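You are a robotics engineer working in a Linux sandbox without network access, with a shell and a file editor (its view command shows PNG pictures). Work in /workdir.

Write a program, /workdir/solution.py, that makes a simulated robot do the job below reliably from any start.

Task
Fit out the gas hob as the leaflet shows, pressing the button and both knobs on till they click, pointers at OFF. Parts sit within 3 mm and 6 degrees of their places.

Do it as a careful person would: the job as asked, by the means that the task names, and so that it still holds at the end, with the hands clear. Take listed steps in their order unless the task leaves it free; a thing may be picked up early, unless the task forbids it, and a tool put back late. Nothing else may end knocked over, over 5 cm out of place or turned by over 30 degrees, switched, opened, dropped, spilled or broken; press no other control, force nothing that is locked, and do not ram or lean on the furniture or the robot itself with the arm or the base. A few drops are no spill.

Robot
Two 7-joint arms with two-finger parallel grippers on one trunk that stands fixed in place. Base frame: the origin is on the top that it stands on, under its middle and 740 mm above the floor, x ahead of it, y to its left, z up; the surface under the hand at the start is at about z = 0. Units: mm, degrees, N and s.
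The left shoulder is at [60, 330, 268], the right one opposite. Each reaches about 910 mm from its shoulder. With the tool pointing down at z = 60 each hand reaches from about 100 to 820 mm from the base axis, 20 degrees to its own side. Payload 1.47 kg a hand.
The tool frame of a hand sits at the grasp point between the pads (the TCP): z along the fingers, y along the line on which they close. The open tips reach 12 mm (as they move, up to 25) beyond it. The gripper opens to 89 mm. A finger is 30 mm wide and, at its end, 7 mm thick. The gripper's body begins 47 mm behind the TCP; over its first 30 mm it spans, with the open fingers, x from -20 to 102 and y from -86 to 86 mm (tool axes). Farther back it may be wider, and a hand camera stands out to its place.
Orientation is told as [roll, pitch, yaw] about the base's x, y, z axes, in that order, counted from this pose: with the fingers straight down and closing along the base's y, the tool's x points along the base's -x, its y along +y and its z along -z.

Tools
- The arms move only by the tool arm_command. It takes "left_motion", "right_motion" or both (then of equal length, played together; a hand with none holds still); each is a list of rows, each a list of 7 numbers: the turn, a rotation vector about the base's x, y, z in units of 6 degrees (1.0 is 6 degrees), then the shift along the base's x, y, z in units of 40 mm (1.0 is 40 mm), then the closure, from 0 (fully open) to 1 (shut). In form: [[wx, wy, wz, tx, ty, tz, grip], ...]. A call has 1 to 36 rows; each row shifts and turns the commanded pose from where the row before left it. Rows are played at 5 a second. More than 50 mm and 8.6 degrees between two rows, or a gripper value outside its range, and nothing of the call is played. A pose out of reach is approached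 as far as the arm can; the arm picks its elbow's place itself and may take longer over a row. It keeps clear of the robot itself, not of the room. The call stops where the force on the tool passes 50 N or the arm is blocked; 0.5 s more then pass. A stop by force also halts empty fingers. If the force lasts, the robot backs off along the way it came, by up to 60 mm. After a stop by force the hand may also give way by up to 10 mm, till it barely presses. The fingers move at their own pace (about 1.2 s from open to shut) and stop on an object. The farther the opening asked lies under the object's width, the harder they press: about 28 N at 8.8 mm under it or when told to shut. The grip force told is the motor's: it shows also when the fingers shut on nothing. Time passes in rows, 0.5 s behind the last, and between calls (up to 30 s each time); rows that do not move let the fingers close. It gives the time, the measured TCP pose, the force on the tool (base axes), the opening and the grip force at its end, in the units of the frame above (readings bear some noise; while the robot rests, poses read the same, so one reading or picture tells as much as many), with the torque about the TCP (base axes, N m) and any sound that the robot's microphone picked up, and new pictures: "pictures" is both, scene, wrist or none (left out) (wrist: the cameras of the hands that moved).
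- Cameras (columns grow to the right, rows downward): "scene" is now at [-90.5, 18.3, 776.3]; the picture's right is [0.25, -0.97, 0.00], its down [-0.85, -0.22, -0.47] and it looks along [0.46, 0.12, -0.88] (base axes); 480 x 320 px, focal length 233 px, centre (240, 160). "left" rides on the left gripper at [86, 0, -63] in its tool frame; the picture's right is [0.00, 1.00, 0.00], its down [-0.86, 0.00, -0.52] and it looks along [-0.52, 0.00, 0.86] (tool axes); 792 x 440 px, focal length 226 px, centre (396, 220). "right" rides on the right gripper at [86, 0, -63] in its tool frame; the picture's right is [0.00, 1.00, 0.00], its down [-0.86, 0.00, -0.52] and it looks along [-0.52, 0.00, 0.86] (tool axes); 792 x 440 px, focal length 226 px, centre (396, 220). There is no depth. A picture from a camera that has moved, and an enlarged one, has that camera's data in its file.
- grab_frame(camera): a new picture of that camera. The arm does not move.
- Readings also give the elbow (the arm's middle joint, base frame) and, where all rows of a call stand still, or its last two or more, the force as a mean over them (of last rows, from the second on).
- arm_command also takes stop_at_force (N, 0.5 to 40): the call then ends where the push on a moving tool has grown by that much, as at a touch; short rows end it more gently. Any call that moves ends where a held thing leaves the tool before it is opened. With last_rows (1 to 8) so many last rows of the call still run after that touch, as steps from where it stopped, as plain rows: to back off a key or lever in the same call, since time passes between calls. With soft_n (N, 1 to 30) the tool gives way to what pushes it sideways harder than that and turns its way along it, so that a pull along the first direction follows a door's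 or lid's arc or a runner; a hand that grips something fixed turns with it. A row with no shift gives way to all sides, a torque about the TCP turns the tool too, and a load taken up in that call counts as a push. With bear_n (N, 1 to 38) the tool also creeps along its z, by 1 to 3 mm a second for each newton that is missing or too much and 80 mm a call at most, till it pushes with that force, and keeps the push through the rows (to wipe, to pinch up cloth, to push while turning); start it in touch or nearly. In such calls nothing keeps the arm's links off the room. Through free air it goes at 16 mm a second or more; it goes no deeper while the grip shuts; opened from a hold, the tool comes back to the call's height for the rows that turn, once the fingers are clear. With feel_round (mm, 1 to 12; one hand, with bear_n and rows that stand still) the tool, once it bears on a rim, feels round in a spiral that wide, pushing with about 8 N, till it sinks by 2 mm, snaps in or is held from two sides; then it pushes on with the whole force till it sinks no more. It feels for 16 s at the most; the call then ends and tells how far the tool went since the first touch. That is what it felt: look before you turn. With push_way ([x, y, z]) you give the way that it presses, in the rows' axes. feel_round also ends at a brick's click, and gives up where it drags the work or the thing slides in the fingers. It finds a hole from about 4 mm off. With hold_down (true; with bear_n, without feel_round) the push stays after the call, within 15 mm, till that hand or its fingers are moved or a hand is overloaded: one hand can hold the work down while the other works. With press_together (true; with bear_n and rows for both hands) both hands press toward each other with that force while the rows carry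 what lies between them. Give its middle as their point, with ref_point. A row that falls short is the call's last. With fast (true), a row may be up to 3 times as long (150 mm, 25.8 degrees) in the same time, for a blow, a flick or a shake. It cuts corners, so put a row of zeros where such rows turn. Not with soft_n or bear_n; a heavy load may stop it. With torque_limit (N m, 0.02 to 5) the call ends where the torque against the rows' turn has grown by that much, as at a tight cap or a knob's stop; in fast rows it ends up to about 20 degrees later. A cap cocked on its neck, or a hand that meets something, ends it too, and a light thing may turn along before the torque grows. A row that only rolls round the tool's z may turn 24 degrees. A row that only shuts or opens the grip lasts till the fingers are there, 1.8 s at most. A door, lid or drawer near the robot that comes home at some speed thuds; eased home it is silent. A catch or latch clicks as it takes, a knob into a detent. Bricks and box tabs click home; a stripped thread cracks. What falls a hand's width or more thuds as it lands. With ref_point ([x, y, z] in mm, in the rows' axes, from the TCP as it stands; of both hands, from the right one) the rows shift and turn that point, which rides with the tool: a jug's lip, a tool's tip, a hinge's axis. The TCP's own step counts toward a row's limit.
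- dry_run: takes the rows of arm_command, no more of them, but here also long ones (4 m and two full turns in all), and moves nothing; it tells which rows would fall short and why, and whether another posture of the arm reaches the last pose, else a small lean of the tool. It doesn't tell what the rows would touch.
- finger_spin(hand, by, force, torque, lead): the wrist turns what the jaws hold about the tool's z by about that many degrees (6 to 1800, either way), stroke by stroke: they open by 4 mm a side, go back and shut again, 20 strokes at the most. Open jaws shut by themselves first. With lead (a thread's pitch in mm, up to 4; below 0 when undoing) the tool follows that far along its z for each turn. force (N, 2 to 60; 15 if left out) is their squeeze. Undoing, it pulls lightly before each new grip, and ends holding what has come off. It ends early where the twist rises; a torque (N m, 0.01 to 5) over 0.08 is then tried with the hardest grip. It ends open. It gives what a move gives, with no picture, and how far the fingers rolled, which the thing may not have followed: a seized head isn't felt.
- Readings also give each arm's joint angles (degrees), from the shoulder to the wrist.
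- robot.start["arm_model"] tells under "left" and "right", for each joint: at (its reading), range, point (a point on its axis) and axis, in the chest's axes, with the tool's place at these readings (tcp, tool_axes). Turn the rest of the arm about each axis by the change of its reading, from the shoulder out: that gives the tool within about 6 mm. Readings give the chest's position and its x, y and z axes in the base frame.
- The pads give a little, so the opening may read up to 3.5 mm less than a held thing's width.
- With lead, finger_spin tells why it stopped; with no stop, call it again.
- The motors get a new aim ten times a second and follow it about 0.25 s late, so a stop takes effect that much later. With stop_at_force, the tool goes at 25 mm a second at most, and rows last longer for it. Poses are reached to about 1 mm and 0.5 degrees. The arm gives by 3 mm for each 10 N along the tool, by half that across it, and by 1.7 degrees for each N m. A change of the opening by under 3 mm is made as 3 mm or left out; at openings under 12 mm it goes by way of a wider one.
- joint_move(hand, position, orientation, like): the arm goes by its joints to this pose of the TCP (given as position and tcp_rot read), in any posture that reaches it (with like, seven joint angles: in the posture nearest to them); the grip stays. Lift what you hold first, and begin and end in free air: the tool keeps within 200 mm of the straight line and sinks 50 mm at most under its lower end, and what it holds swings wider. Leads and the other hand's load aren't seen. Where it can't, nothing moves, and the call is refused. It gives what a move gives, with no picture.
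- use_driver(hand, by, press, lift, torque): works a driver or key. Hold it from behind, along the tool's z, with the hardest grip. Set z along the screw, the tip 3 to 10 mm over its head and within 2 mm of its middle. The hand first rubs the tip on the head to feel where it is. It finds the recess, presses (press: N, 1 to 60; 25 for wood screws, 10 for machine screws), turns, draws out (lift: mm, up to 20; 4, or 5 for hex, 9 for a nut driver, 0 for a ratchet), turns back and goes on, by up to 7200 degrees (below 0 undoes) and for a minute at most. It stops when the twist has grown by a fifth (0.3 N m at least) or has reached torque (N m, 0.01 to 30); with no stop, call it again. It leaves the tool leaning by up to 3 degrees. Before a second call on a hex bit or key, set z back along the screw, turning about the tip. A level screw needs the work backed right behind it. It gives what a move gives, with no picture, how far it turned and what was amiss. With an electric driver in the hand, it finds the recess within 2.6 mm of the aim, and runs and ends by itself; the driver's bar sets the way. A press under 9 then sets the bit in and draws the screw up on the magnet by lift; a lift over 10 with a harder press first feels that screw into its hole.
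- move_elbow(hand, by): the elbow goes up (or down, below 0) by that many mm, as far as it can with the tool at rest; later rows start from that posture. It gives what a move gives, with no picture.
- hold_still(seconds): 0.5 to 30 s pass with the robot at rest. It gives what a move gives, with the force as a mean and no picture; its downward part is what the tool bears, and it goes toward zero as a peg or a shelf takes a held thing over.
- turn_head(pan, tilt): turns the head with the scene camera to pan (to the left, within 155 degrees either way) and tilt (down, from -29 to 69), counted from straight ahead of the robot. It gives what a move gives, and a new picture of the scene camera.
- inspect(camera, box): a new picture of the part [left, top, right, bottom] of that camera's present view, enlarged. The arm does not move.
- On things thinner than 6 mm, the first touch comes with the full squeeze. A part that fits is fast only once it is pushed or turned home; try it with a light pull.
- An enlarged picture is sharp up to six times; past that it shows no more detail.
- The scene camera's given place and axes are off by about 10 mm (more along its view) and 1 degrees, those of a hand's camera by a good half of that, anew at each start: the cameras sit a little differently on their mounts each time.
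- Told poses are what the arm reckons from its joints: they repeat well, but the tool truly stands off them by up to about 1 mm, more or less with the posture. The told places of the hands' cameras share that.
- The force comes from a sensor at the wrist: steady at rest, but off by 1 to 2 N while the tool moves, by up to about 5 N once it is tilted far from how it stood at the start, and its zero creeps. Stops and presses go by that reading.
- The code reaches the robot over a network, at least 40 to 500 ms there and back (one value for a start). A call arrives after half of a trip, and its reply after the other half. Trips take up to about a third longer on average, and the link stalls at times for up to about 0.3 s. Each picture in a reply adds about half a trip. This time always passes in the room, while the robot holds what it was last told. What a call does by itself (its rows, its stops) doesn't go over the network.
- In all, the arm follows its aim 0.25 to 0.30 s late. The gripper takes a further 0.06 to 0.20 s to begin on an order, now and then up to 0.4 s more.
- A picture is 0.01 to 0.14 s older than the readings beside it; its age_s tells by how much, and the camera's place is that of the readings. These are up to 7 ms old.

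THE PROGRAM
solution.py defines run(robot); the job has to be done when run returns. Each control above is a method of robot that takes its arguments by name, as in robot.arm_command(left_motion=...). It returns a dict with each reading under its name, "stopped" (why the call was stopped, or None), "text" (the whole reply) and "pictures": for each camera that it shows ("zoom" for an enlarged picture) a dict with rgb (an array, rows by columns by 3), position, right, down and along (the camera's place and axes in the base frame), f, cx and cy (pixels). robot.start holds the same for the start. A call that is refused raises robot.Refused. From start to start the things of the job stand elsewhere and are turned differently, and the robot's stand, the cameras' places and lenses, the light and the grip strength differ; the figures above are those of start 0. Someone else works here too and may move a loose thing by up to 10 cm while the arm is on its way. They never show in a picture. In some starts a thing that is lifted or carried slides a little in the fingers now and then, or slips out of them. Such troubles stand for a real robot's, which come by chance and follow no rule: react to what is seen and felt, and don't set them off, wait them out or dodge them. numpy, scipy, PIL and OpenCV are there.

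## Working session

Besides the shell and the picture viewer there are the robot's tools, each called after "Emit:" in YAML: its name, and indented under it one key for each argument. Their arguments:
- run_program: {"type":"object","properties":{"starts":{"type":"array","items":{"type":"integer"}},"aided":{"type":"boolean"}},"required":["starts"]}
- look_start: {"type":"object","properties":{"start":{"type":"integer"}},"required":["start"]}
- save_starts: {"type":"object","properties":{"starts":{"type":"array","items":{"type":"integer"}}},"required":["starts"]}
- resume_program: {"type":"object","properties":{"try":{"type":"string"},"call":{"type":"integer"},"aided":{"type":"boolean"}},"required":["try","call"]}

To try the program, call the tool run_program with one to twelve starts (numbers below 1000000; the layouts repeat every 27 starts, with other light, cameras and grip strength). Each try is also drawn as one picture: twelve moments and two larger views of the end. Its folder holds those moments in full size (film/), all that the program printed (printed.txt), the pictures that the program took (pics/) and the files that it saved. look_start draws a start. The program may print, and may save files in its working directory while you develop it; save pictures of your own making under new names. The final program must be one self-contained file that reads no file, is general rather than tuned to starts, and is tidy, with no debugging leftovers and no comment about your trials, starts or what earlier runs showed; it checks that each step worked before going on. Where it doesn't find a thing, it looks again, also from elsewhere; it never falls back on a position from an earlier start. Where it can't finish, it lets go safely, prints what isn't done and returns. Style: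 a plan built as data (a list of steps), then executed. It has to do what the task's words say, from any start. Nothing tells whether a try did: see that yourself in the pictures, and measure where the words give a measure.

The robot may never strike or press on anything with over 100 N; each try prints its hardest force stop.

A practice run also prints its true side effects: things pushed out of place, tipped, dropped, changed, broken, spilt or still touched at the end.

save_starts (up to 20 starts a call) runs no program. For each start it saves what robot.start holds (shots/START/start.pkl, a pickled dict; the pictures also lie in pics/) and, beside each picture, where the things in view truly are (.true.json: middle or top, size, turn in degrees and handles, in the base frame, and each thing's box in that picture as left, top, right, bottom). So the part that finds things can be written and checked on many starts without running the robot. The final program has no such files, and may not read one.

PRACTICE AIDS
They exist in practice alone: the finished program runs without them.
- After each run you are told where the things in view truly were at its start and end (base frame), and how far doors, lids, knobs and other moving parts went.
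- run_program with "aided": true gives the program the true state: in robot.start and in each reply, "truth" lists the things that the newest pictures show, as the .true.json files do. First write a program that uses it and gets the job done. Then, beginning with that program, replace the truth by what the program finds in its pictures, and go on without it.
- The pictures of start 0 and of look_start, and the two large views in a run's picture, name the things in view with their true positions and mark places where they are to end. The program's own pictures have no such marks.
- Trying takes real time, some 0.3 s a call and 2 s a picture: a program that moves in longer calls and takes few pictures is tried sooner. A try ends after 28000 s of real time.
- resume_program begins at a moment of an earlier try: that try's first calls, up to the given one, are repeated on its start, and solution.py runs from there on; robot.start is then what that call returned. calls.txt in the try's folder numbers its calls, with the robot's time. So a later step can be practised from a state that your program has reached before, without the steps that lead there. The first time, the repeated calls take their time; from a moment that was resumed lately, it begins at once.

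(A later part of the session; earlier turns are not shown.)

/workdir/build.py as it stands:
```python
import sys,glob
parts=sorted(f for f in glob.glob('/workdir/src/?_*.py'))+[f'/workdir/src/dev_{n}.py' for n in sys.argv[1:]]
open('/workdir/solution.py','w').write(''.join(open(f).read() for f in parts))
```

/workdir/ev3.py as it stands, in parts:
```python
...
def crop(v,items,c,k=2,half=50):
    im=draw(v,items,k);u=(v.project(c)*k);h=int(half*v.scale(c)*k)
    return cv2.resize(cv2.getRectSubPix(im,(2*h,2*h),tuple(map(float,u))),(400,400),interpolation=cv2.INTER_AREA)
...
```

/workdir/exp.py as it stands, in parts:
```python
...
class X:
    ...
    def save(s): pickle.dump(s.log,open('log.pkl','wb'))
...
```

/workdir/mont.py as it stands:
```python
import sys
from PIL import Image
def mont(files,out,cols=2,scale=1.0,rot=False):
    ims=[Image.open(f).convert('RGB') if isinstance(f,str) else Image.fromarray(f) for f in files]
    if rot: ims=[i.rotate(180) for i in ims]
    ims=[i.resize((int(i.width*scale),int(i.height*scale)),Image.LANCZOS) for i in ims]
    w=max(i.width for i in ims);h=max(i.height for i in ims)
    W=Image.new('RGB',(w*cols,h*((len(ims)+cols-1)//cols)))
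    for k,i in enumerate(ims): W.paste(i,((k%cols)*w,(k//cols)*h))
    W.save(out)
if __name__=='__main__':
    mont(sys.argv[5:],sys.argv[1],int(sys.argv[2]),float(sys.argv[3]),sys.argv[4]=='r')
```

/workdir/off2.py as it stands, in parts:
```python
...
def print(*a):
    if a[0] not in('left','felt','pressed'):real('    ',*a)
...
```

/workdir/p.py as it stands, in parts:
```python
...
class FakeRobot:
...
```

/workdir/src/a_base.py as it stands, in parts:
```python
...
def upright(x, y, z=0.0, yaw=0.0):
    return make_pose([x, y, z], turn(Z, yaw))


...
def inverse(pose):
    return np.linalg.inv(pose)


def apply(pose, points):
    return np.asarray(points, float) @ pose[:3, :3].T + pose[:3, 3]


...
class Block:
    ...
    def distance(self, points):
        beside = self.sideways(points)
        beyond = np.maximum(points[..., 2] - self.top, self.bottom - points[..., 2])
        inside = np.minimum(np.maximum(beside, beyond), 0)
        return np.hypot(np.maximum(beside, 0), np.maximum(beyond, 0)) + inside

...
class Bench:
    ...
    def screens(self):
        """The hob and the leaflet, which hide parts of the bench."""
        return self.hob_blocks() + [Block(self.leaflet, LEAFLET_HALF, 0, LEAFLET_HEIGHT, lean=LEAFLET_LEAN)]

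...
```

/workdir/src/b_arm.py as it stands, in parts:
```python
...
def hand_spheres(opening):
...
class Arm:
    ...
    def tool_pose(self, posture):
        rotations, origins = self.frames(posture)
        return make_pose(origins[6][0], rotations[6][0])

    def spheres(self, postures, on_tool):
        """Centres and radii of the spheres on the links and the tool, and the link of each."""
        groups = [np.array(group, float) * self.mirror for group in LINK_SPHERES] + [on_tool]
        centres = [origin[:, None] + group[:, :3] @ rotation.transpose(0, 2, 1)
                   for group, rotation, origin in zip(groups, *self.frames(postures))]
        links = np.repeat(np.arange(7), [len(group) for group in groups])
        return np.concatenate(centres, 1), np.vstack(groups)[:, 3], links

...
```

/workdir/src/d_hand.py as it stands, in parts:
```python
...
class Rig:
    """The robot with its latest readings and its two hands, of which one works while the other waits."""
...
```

```bash
cd /workdir && d=runs/038_start73; python3 mont.py v/a.png 3 0.55 n $d/pics/{246_left,249_left,276_left,291_left,320_left,334_left,349_left,369_left,383_left,401_left,416_left,433_left}.png; awk '{printf "%s:%s:%s ", $1,$2,substr($4,1,5)} NR%12==0{print ""}' $d/calls.txt | sed -n 18,34p
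```

```text
205:327.0:arm_c 206:327.1:inspe 207:328.6:arm_c 208:330.4:joint 209:332.0:joint 210:333.7:joint 211:333.9:grab_ 212:335.2:arm_c 213:336.9:arm_c 214:337.1:grab_ 215:338.4:arm_c 216:340.3:arm_c 
217:341.8:arm_c 218:343.2:arm_c 219:344.1:arm_c 220:346.6:arm_c 221:348.5:arm_c 222:351.3:joint 223:351.4:inspe 224:355.1:joint 225:355.3:inspe 226:359.2:joint 227:359.4:inspe 228:365.4:joint 
229:366.9:joint 230:367.1:inspe 231:371.6:joint 232:371.8:inspe 233:375.6:joint 234:375.8:inspe 235:379.7:arm_c 236:381.9:joint 237:384.1:joint 238:386.4:joint 239:386.6:grab_ 240:387.9:arm_c 
241:389.6:arm_c 242:389.8:grab_ 243:391.2:arm_c 244:393.1:arm_c 245:394.6:arm_c 246:398.4:arm_c 247:400.6:arm_c 248:402.5:arm_c 249:406.3:joint 250:406.5:grab_ 251:407.8:arm_c 252:409.6:arm_c 
253:409.8:grab_ 254:411.2:arm_c 255:413.1:arm_c 256:414.6:arm_c 257:414.8:inspe 258:418.4:arm_c 259:418.6:inspe 260:420.3:joint 261:422.6:joint 262:422.7:inspe 263:425.1:arm_c 264:427.2:arm_c 
265:429.6:joint 266:431.2:joint 267:433.6:joint 268:434.9:joint 269:436.8:joint 270:438.7:joint 271:440.5:joint 272:443.4:joint 273:446.1:joint 274:448.1:joint 275:450.0:joint 276:451.6:joint 
277:453.8:joint 278:454.1:inspe 279:456.1:arm_c 280:456.2:grab_ 281:456.6:inspe 282:458.1:arm_c 283:459.1:arm_c 284:461.4:arm_c 285:462.8:arm_c 286:465.1:arm_c 287:465.2:inspe 288:468.0:arm_c 
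289:469.8:joint 290:471.5:joint 291:473.2:joint 292:475.0:joint 293:475.2:grab_ 294:476.3:arm_c 295:478.2:arm_c 296:478.4:grab_ 297:479.6:arm_c 298:481.6:arm_c 299:483.1:arm_c 300:483.2:inspe 
301:486.1:arm_c 302:486.4:inspe 303:488.2:joint 304:490.4:joint 305:490.5:inspe 306:492.2:arm_c 307:492.4:grab_ 308:492.8:inspe 309:494.2:arm_c 310:495.1:arm_c 311:497.7:arm_c 312:499.0:arm_c 
313:500.5:arm_c 314:500.7:inspe 315:502.6:arm_c 316:503.9:arm_c 317:507.5:arm_c 318:508.4:arm_c 319:512.6:arm_c 320:513.9:arm_c 321:514.0:inspe 322:516.9:arm_c 323:518.6:joint 324:520.4:joint 
325:522.0:joint 326:522.2:grab_ 327:523.5:arm_c 328:525.3:arm_c 329:525.5:grab_ 330:526.8:arm_c 331:528.7:arm_c 332:530.2:arm_c 333:530.4:inspe 334:533.3:arm_c 335:533.5:inspe 336:535.4:joint 
337:537.1:joint 338:537.3:inspe 339:539.0:arm_c 340:539.2:grab_ 341:539.6:inspe 342:541.1:arm_c 343:542.0:arm_c 344:543.7:arm_c 345:548.0:arm_c 346:549.4:arm_c 347:550.9:arm_c 348:551.1:inspe 
349:553.0:arm_c 350:554.2:arm_c 351:557.9:arm_c 352:559.2:arm_c 353:559.4:inspe 354:562.0:arm_c 355:564.0:joint 356:565.6:joint 357:565.8:grab_ 358:567.0:arm_c 359:568.7:arm_c 360:569.0:grab_ 
361:570.2:arm_c 362:572.3:arm_c 363:573.9:arm_c 364:574.1:inspe 365:576.9:arm_c 366:577.1:inspe 367:580.0:joint 368:581.7:joint 369:581.9:inspe 370:584.4:arm_c 371:584.6:grab_ 372:585.0:inspe 
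373:586.5:arm_c 374:587.4:arm_c 375:589.7:arm_c 376:590.8:arm_c 377:592.3:arm_c 378:592.5:inspe 379:594.2:arm_c 380:595.5:arm_c 381:599.3:arm_c 382:600.6:arm_c 383:600.8:inspe 384:602.9:joint 
385:604.7:joint 386:606.6:joint 387:606.8:grab_ 388:609.5:joint 389:609.7:grab_ 390:612.9:joint 391:613.1:grab_ 392:615.9:joint 393:616.1:grab_ 
```

View /workdir/v/a.png

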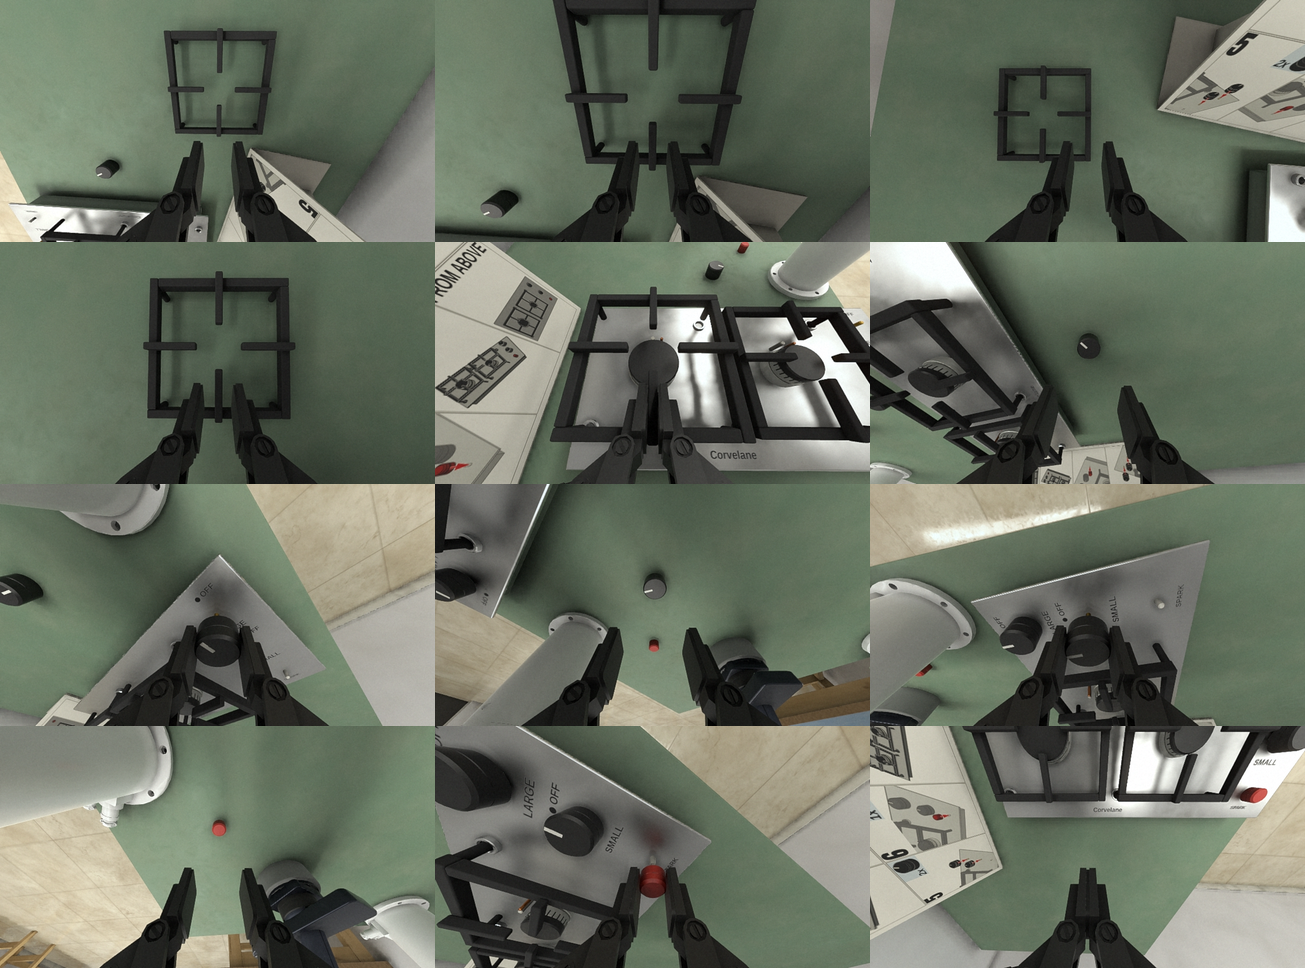

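```bash
cd /workdir && cp solution.py final_v5.py && rm -rf src_v5 && cp -r src src_v5 && cat > solution.py <<'EOF'
def run(robot):
    s=robot.start
    print([l for l in s['text'].split('\n') if not l.startswith(('right_','chest','head','truth'))])
    r=robot.grab_frame(camera='scene')
    print([t for t in r['truth'] if 'leaflet' in t['name']])
    robot.grab_frame(camera='left')
EOF
```

```text
(no output)
```

Emit:
resume_program:
  try: "038_start73"
  call: 263
  aided: true

```text
start 73: the program ran to its end; ended at 426 s after 2 calls; force stops 0; side effects: hob support large is still touched; picture: runs/039_start73/film.png
truly, at the start (base frame, mm): gas hob middle [380.0, 338.0, 33.0], turned 132.0 degrees; large burner crown middle [537.0, 700.0, 10.0], turned -102.0 degrees; large burner cap middle [640.0, 449.0, 8.0], turned 126.0 degrees; pan support middle [835.0, 439.0, 24.0], turned -134.0 degrees; small burner crown middle [167.0, 53.0, 10.0], turned 23.0 degrees; small burner cap middle [134.0, 240.0, 8.0], turned 59.0 degrees; pan support middle [289.0, -74.0, 24.0], turned 93.0 degrees; hob knob middle [527.0, 483.0, 12.0], turned 72.0 degrees; hob knob middle [176.0, 170.0, 12.0], turned 14.0 degrees; spark button middle [35.0, 175.0, 9.0], turned 140.0 degrees; gas hob leaflet middle [678.0, 103.0, 133.0], turned -146.0 degrees
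truly, at the end (base frame, mm): gas hob middle [380.0, 338.0, 33.0], turned 132.0 degrees; large burner crown middle [470.0, 239.0, 57.0], turned -138.0 degrees; large burner cap middle [470.0, 239.0, 68.0], turned -59.0 degrees; pan support middle [478.0, 235.0, 93.0], turned -48.0 degrees; small burner crown middle [352.0, 368.0, 57.0], turned 119.0 degrees; small burner cap middle [352.0, 369.0, 68.0], turned -154.0 degrees; pan support middle [351.0, 369.0, 66.0], turned 132.0 degrees; hob knob middle [527.0, 483.0, 12.0], turned 72.0 degrees; hob knob middle [176.0, 170.0, 12.0], turned 14.0 degrees; spark button middle [35.0, 175.0, 9.0], turned 140.0 degrees; gas hob leaflet middle [688.0, 79.0, 133.0], turned -141.0 degrees
['time_s: 425.1', 'left_position: [520.6, 189.3, 123.9]', 'left_tcp_rot: [0.8, 51.4, -47.5]', 'left_wrist_force: [0.0, 0.6, -5.9]', 'left_wrist_torque: [-0.31, -0.25, 0.07]', 'left_grip_width: 7.9', 'left_grasp_force: 28.2', 'left_joint angles: [38.7, 52.5, -20.5, 65.4, -7.1, 110.4, 151.4]', 'left_elbow: [275.9, 180.0, 408.2]', "left joints allow a turn about the tool's z of: [350.0, -60.0]", 'the left wrist leant on something, up to 35 N', 'stops so far: 1', 'stopped in row 5 (left hand): the arm was blocked (hand on something outside); the commanded pose is now the measured one']
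[{'name': 'gas hob leaflet', 'centre': [688.0, 79.0, 133.0], 'size': [420.0, 193.0, 265.0], 'yaw': -141.0, 'tilt': 0, 'foot_top_z': [0.0, 265.0]}]
```

```bash
cd /workdir && ls runs/039_start73/pics runs/039_start73/film; python3 - <<'EOF'
from PIL import Image
im=Image.open('runs/039_start73/film.png'); print(im.size)
im.crop((0,im.height-400,1280,im.height)).save('v/a.png')
EOF
```

```text
runs/039_start73/film:
00_0s.png
01_25s.png
02_52s.png
03_72s.png
04_100s.png
05_126s.png
06_159s.png
07_199s.png
08_251s.png
09_300s.png
10_372s.png
11_426s.png

runs/039_start73/pics:
305_scene.json
305_scene.png
306_left.json
306_left.png
(1280, 1000)
```

View /workdir/v/a.png

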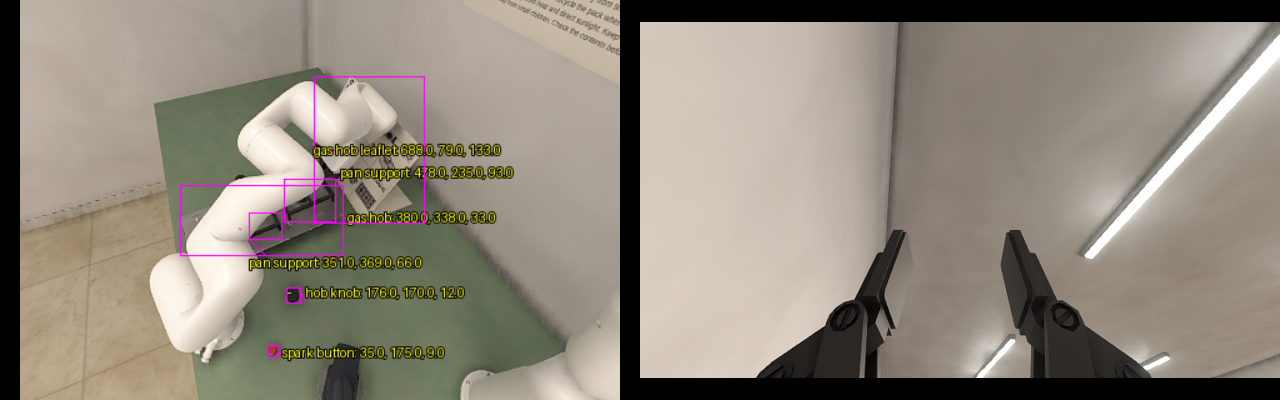

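```bash
cd /workdir && cp final_v5.py solution.py && cat p.py data.py | head -80; ls shots | head -40 | tr '\n' ' '; cat ev6.py
```

```text
import glob,sys,time,os
os.environ['OMP_NUM_THREADS']='1'
exec(''.join(open(f).read() for f in sorted(glob.glob('/workdir/src/?_*.py'))))
from data import *
import lay
np.set_printoptions(precision=2,suppress=True,linewidth=170)
KINDS={k.name:k for k in ROUND_KINDS+(SUPPORT,)};KINDS['hob knob']=KNOB
def tpose(t): return upright(*t['centre'][:2],t['centre'][2]-t['size'][2]/2,t['yaw'])
def pic(e): return dict(e['picture'],rgb=rgb(e))
def runs(*pats): return [r[5:] for p in pats for r in sorted(glob.glob(f'runs/{p}*')) if os.path.exists(r+'/log.pkl') and glob.glob(r+'/pics/*.png')]
def startno(r): return int(r.split('start')[1])
import pickle,json
def cams(r,L):
    C={}
    for k in('scene','left','right'):
        f=f'runs/{r}/pics/000_{k}.png'
        C[k]=Camera(dict(rgb=cv2.imread(f)[...,::-1])) if os.path.exists(f) else Camera(pic(next(e for e in L if e['camera']==k)))
    return C
def mk(e,C,extra=None):
    return View(pic(e),C[e['camera']],e['body'] if extra is None else np.vstack([e['body'],extra]))
def truths(r,name): return [tpose(t) for t in lay.truth(startno(r)) if t['name']==name]
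def dp(a,b,period=360): return np.r_[a[:2,3]-b[:2,3],wrap(yaw_of(a)-yaw_of(b),period)]
def draw(view,items,k=2,reach=1.5,box=None):
    im=cv2.resize(np.clip(255*((view.colours-8).clip(0)/255)**.7,0,255).astype('u1'),None,fx=k,fy=k,interpolation=cv2.INTER_CUBIC)
    for shape,pose in items:
        P=shape.edges(pose,view.eye)[0];W=apply(pose,P);S=view.shows(W)
        m=match_edges(view,shape,pose,reach)
        for u,s in zip(view.project(W),S):
            if np.abs(u).max()<3000:cv2.circle(im,tuple(((u+.5)*k-.5).round().astype(int)),1,(255,0,0) if s else (0,0,255),-1)
        for u in (m.pixels if m else []):cv2.circle(im,tuple(((u+.5)*k-.5).round().astype(int)),1,(255,255,0),-1)
    return im
CAL=pickle.load(open('v/cal.pkl','rb')) if os.path.exists('v/cal.pkl') else {}
def setup(r):
    L=load(r);C=cams(r,L);c=CAL[r]
    for k in C:C[k].mount=c['mounts'][k]
    return L,C,Bench(c['top'],c['top_half'],c['hob'],c['leaflet'])
def robust(A,y,s=.4):
    w=np.ones(len(y))
    for _ in range(8):
        x=np.linalg.solve((A.T*w)@A+1e-3*np.eye(A.shape[1]),A.T@(w*y));w=1/(1+((y-A@x)/s)**2)**2
    return x,np.median(np.abs(y-A@x)),len(y)
def slopes(m,pose,dirs):
    e=m.misses(pose);W=apply(pose,m.points)
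    return e,np.stack([((m.view.project(W+.1*(d@pose[:3,:3].T))-m.view.project(W))*m.normals).sum(1)/.1 for d in dirs],1)
def covers(b,e):
    S=[np.zeros((0,4))];items=[(PLAN[i].kind,b.seat(PLAN[i])) for i in e['fitted']]
    if e['held']:items.append((KINDS[e['held'][0]],e['tool']@inverse(e['held'][1])))
    for k,p in items:s=part_spheres(k);S.append(np.c_[apply(p,s[:,:3]),s[:,3]])
    return np.vstack(S)
class FakeRobot:
    class Refused(Exception): pass
    def __init__(s,n): s.start=pickle.load(open(f'shots/{n}/start.pkl','rb'))
def bench_of(e):
    b=Bench(*e['top'],e['hob'],e['leaflet']);b.loose=[Part(KINDS[n],p) for n,p in e['loose']];b.fitted=[PLAN[i] for i in e['fitted']];return b
def world(run,i):
    e=pickle.load(open(f'runs/{run}/log.pkl','rb'))[i];b=bench_of(e);rig=Rig(FakeRobot(0),b);return b,rig,Chooser(b,rig.hands,rig.feet)
def tilt_of(p): return math.degrees(math.acos(np.clip(p[2,2],-1,1)))
import re
def surveyed(r):
    L=load(r);C=cams(r,L);first=next(e for e in L if 'measure_loose' in e['by'])
    line=next(l for l in open(f'runs/{r}/out.txt') if l.startswith('hob '));m=re.findall(r'\[([^\]]*)\]',line)
    C['left'].mount,C['right'].mount=(np.array(x.split(),float) for x in m[-2:])
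    return L,C,bench_of(first),[mk(e,C) for e in L[:L.index(first) if 0 else next(i for i,e in enumerate(L) if e is first)] if 'survey' in e['by']]
import pickle,glob,cv2,numpy as np
def load(run):
    L=pickle.load(open(f'runs/{run}/log.pkl','rb'));F=[f for f in sorted(glob.glob(f'runs/{run}/pics/*.png'),key=lambda f:int(f.split('/')[-1].split('_')[0])) if '/000_' not in f]
    L=[e for e in L if e['n']>0]
    assert len(F)==len(L),(len(F),len(L))
    for e,f in zip(L,F):e['file']=f;e['run']=run
    return L
def rgb(e): return cv2.imread(e['file'])[...,::-1].copy()
def sheet(ims,cols,out,scale=1):
    ims=[cv2.resize(i,None,fx=scale,fy=scale,interpolation=cv2.INTER_AREA) for i in ims];h=max(i.shape[0] for i in ims);w=max(i.shape[1] for i in ims)
    ims=[np.pad(i,((0,h-i.shape[0]),(0,w-i.shape[1]),(0,0))) for i in ims];ims+=[ims[0]*0]*(-len(ims)%cols)
    cv2.imwrite(out,np.vstack([np.hstack(ims[i:i+cols]) for i in range(0,len(ims),cols)])[...,::-1])
0 1 10 1003 11 12 13 14 15 16 17 18 19 2 20 21 22 23 24 25 26 27 3 31 4 5 54 6 7 8 9 from p import *
from multiprocessing import Pool
def job(r):
    L=pickle.load(open(f'runs/{r}/log.pkl','rb'));i=next(i for i,e in enumerate(L) if 'measure_loose' in e['by'])
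    b,rig,ch=world(r,i);out=[];rig.readings=dict(rig.readings)
    for h in rig.hands:rig.readings[h.side+'_joint angles']=PARKED;h.is_parked=True
    for step in PLAN:
        t=time.time();m=ch.choose(step)
        if m is None: out.append(f'{r} {step.kind.name} none');continue
        h=m.hand;h.is_parked=False;h.other.is_parked=True
        a=ch.taking(h,m.grip,m.part.pose,near=m.posture);b.forget(m.part)
        if m.slide is None:
            z=ch.leaving(h,m.grip,b.seat(step) if m.onward is None else m.onward,m.onward is not None,a.hover)
            sp=h.space(b.obstacles(),step.kind.width,True);sp.on_tool=np.vstack([sp.on_tool,placed(part_spheres(step.kind),inverse(m.grip.tool))]);sp.load_up=z.pose[2,:3];sp.load_over=b;t=time.time()
            try:
                route=RouteSearch(sp,a.hover,z.hover,[]).run(rig.random)
                Q=np.vstack([np.linspace(p,q,20) for p,q in zip(route,route[1:])]);P=h.arm.frames(Q)[1][6]
                edge=(b.top_half-np.abs(apply(inverse(b.top),P)[:,:2])).min(1);lean=sp.leaning(Q).max()
                if edge.min()<min(edge[0],edge[-1],100)-15 or P[:,2].max()>220 or lean>20:
                    out.append(f'{r} {step.kind.name} {h.side} {m.part.middle[:2].round()} edge {edge.min():.0f} z {P[:,2].max():.0f} lean {lean:.0f} len {norm(np.diff(P,axis=0)).sum():.0f}/{norm(P[0]-P[-1]):.0f} legs {len(route)-1} {time.time()-t:.1f}s')
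            except Setback as s: out.append(f'{r} {step.kind.name} {s}')
        b.fitted.append(step)
    return out
if __name__=='__main__':
    R={startno(r):r for r in [x[5:] for p in('021','022','027','033','034') for x in sorted(glob.glob(f'runs/{p}*'))]}
    with Pool(2) as P_:
        for o in P_.imap(job,R.values()):
            for l in o:print(re.sub(' +',' ',l))
```

```bash
cd /workdir && cat > t.py <<'EOF'
from p import *
b=Bench(upright(400,200,0,125),np.array([800,400]),upright(380,338,0,132),upright(678,103,0,-146-90))
rig=Rig(FakeRobot(0),b);h=rig.hands[0]
q=np.array([38.7, 52.5, -20.5, 65.4, -7.1, 110.4, 151.4])
print(h.arm.tool_pose(q))
c,r,l=h.arm.spheres(q,hand_spheres(8))
for L in (upright(678,103,0,-146-90),upright(688,79,0,-141-90)):
    b.leaflet=L
    d=b.screens()[-1].distance(c[0])-r
    for i in np.argsort(d)[:5]: print(l[i],c[0,i],r[i],d[i].round(1),apply(inverse(L),c[0,i]))
    print()
EOF
python3 t.py; python3 build.py log
```

```text
[[ -0.42   0.74  -0.52 520.9 ]
 [  0.46   0.67   0.59 189.36]
 [  0.78   0.01  -0.62 124.03]
 [  0.     0.     0.     1.  ]]
6 [579.5  168.4  167.92] 27.0 -0.7 [109.3   45.09 167.92]
6 [569.21 183.05 153.77] 15.0 5.5 [127.2   45.43 153.77]
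6 [590.92 131.35 195.82] 40.0 8.5 [ 72.2   56.34 195.82]
6 [524.56 201.83 118.69] 9.0 20.2 [167.73  71.94 118.69]
6 [545.52 179.65 143.  ] 15.0 20.3 [137.63  66.97 143.  ]

6 [579.5  168.4  167.92] 27.0 -16.0 [137.76  28.06 167.92]
6 [569.21 183.05 153.77] 15.0 -11.3 [155.62  26.84 153.77]
6 [590.92 131.35 195.82] 40.0 -3.9 [101.78  42.5  195.82]
6 [524.56 201.83 118.69] 9.0 0.2 [198.31  49.72 118.69]
6 [520.38 201.47 102.57] 4.2 1.1 [200.67  53.2  102.57]
```

Emit:
run_program:
  starts: [73]

```text
start 73: the program ran to its end; ended at 527 s after 340 calls; force stops 0; side effects: none; picture: runs/040_start73/film.png
truly, at the start (base frame, mm): gas hob middle [380.0, 338.0, 33.0], turned 132.0 degrees; large burner crown middle [537.0, 700.0, 10.0], turned -102.0 degrees; large burner cap middle [640.0, 449.0, 8.0], turned 126.0 degrees; pan support middle [835.0, 439.0, 24.0], turned -134.0 degrees; small burner crown middle [167.0, 53.0, 10.0], turned 23.0 degrees; small burner cap middle [134.0, 240.0, 8.0], turned 59.0 degrees; pan support middle [289.0, -74.0, 24.0], turned 93.0 degrees; hob knob middle [527.0, 483.0, 12.0], turned 72.0 degrees; hob knob middle [176.0, 170.0, 12.0], turned 14.0 degrees; spark button middle [35.0, 175.0, 9.0], turned 140.0 degrees; gas hob leaflet middle [678.0, 103.0, 133.0], turned -146.0 degrees
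truly, at the end (base frame, mm): gas hob middle [380.0, 338.0, 33.0], turned 132.0 degrees; large burner crown middle [470.0, 237.0, 57.0], turned -138.0 degrees; large burner cap middle [470.0, 238.0, 68.0], turned 123.0 degrees; pan support middle [471.0, 238.0, 66.0], turned -47.0 degrees; small burner cap middle [352.0, 369.0, 68.0], turned -153.0 degrees; pan support middle [352.0, 369.0, 66.0], turned 132.0 degrees; hob knob middle [258.0, 474.0, 56.0], turned 132.0 degrees; spark button middle [311.0, 523.0, 53.0], turned -88.0 degrees; gas hob leaflet middle [678.0, 103.0, 133.0], turned -146.0 degrees
```

```bash
cd /workdir && sed -i 's/-146-90/34/g; s/-141-90/39/' t.py && python3 t.py; grep -v 'on seat True' runs/040_start73/out.txt | cut -c1-220 | head -60
```

```text
[[ -0.42   0.74  -0.52 520.9 ]
 [  0.46   0.67   0.59 189.36]
 [  0.78   0.01  -0.62 124.03]
 [  0.     0.     0.     1.  ]]
5 [647.03  42.4  284.98] 52.0 -33.8 [-59.56 -32.92 284.98]
5 [620.3   77.04 243.5 ] 42.0 -13.9 [-62.35  10.75 243.5 ]
6 [599.76 100.97 164.72] 20.0 2.2 [-66.    42.07 164.72]
6 [598.64 101.5  217.5 ] 42.0 4.0 [-66.63  43.14 217.5 ]
6 [587.84 114.44 150.38] 19.0 13.1 [-68.35  59.9  150.38]

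5 [647.03  42.4  284.98] 52.0 -14.1 [-54.87  -2.66 284.98]
5 [620.3   77.04 243.5 ] 42.0 13.4 [-53.85  41.09 243.5 ]
6 [599.76 100.97 164.72] 20.0 29.7 [-54.75  72.6  164.72]
6 [598.64 101.5  217.5 ] 42.0 31.6 [-55.29  73.72 217.5 ]
6 [587.84 114.44 150.38] 19.0 40.7 [-55.53  90.57 150.38]

hob [379.4 338.8] 132.4 leaflet [678.8 102.8] parts 9 [ 0.7 -1.4 13.1 -0.2 -0.5 -0.4] [ 0.1  0.2  5.8 -0.4  0.3 -0.3]
== small crown on its cup call 50 t 96.2 pic 15
   move left 0 [167.  54.  10.]  
   SLID pic 19 [ 1.4  0.5 -0.7] tilt 0.1 0.83 0.83
   SLID pic 21 [-1.  -0.6  0.6] tilt 0.2 0.69 0.82
   73 132.7 arm_command left [350.7, 368.6, 80.3] [-0.1, -0.4, -161.2] w 45.2 the left went: [-1.2, -0.1, -8.0] sank
   home True [-1.3 -0.3 -0.1]
== large crown on its cup call 76 t 135.3 pic 23
   move left 0 [537. 703.  10.]  
   98 172.4 arm_command left [468.6, 236.9, 77.4] [-0.2, 1.3, -170.7] w 59.9 the left went: [-2.9, -0.5, -0.4] sank
   home True [-2.8  0.8 -0.4]
   on seat False large burner crown 2.1 mm 0.0 deg 0.80 1.00 pic 30
== small cap on its crown call 101 t 175.0 pic 31
   move right -12 [133. 242.   8.] (array([269., 126.]), 0) 
   move left 0 [269. 126.   8.]  
   SLID pic 41 [ 0.  -0.1 -0.8] tilt 0.6 0.95 0.80
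   home True [0.5 0.4 1.1]
== large cap on its crown call 158 t 273.8 pic 43
   move left 0 [641. 450.   8.]  
   SLID pic 47 [-0.   0.3 -0.9] tilt 0.5 0.92 0.94
   home True [-0.2  0.4  0.4]
== pan support over the small burner call 182 t 303.5 pic 51
   move left 0 [290. -74.  24.]  
   home True [0.5 0.1 0.1]
== pan support over the large burner call 207 t 336.5 pic 59
   move left 12 [836. 439.  24.]  
   home True [-1.1  1.   0.2]
== rear knob, pointer at OFF call 233 t 371.1 pic 67
   move left 0 [524. 483.  12.]  
   home True [-1.  -0.3  0.3]
   267 423.2 arm_command left [203.1, 425.4, 92.5] [-0.1, 0.2, -2.7] w 0.0 heard: snap stopped in row 18 (left hand): touch; 
== front knob, pointer at OFF call 269 t 424.6 pic 76
   move left 0 [174. 171.  12.]  
   home True [ 0.3 -0.   0.2]
   298 466.5 arm_command left [257.5, 473.7, 92.4] [0.4, -0.2, -137.9] w 0.0 heard: snap stopped in row 15 (left hand): touch; 
== spark button call 300 t 467.8 pic 85
   move left 0 [ 33. 176.   9.]  
   home True [-0.6  0.3  0.3]
   328 509.9 arm_command left [311.4, 523.5, 86.7] [0.2, 0.2, -17.1] w 0.0 heard: snap stopped in row 15 (left hand): touch; 
The hob is fitted out.
real s 557 cpu 41
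```

```bash
cd /workdir && cat > probe.py <<'EOF'
def run(robot):
    s=robot.start
    print([l for l in s['text'].split('\n') if not l.startswith(('right_','chest','head','truth'))])
    r=robot.grab_frame(camera='scene')
    print([t for t in r['truth'] if 'leaflet' in t['name']])
    robot.grab_frame(camera='left')
EOF
cp probe.py solution.py
```

```text
(no output)
```

Emit:
resume_program:
  try: "038_start73"
  call: 261
  aided: true

```text
start 73: the program ran to its end; ended at 423 s after 2 calls; force stops 0; side effects: hob support large is still touched; picture: runs/041_start73/film.png
truly, at the start (base frame, mm): gas hob middle [380.0, 338.0, 33.0], turned 132.0 degrees; large burner crown middle [537.0, 700.0, 10.0], turned -102.0 degrees; large burner cap middle [640.0, 449.0, 8.0], turned 126.0 degrees; pan support middle [835.0, 439.0, 24.0], turned -134.0 degrees; small burner crown middle [167.0, 53.0, 10.0], turned 23.0 degrees; small burner cap middle [134.0, 240.0, 8.0], turned 59.0 degrees; pan support middle [289.0, -74.0, 24.0], turned 93.0 degrees; hob knob middle [527.0, 483.0, 12.0], turned 72.0 degrees; hob knob middle [176.0, 170.0, 12.0], turned 14.0 degrees; spark button middle [35.0, 175.0, 9.0], turned 140.0 degrees; gas hob leaflet middle [678.0, 103.0, 133.0], turned -146.0 degrees
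truly, at the end (base frame, mm): gas hob middle [380.0, 338.0, 33.0], turned 132.0 degrees; large burner cap middle [470.0, 239.0, 68.0], turned -59.0 degrees; pan support middle [478.0, 231.0, 122.0], turned -47.0 degrees; small burner crown middle [352.0, 368.0, 57.0], turned 119.0 degrees; small burner cap middle [352.0, 369.0, 68.0], turned -154.0 degrees; pan support middle [351.0, 369.0, 66.0], turned 132.0 degrees; hob knob middle [527.0, 483.0, 12.0], turned 72.0 degrees; hob knob middle [176.0, 170.0, 12.0], turned 14.0 degrees; spark button middle [35.0, 175.0, 9.0], turned 140.0 degrees; gas hob leaflet middle [678.0, 103.0, 133.0], turned -146.0 degrees
['time_s: 422.6', 'left_position: [511.2, 194.5, 172.3]', 'left_tcp_rot: [0.7, 32.7, -47.5]', 'left_wrist_force: [-1.4, 0.1, -5.1]', 'left_wrist_torque: [-0.22, -0.29, 0.0]', 'left_grip_width: 7.9', 'left_grasp_force: 28.2', 'left_joint angles: [40.5, 29.0, -21.3, 89.5, -5.4, 92.0, 152.6]', 'left_elbow: [212.9, 224.0, 500.2]']
[{'name': 'gas hob leaflet', 'centre': [678.0, 103.0, 133.0], 'size': [420.0, 193.0, 265.0], 'yaw': -146.0, 'tilt': 0, 'foot_top_z': [0.0, 265.0]}]
```

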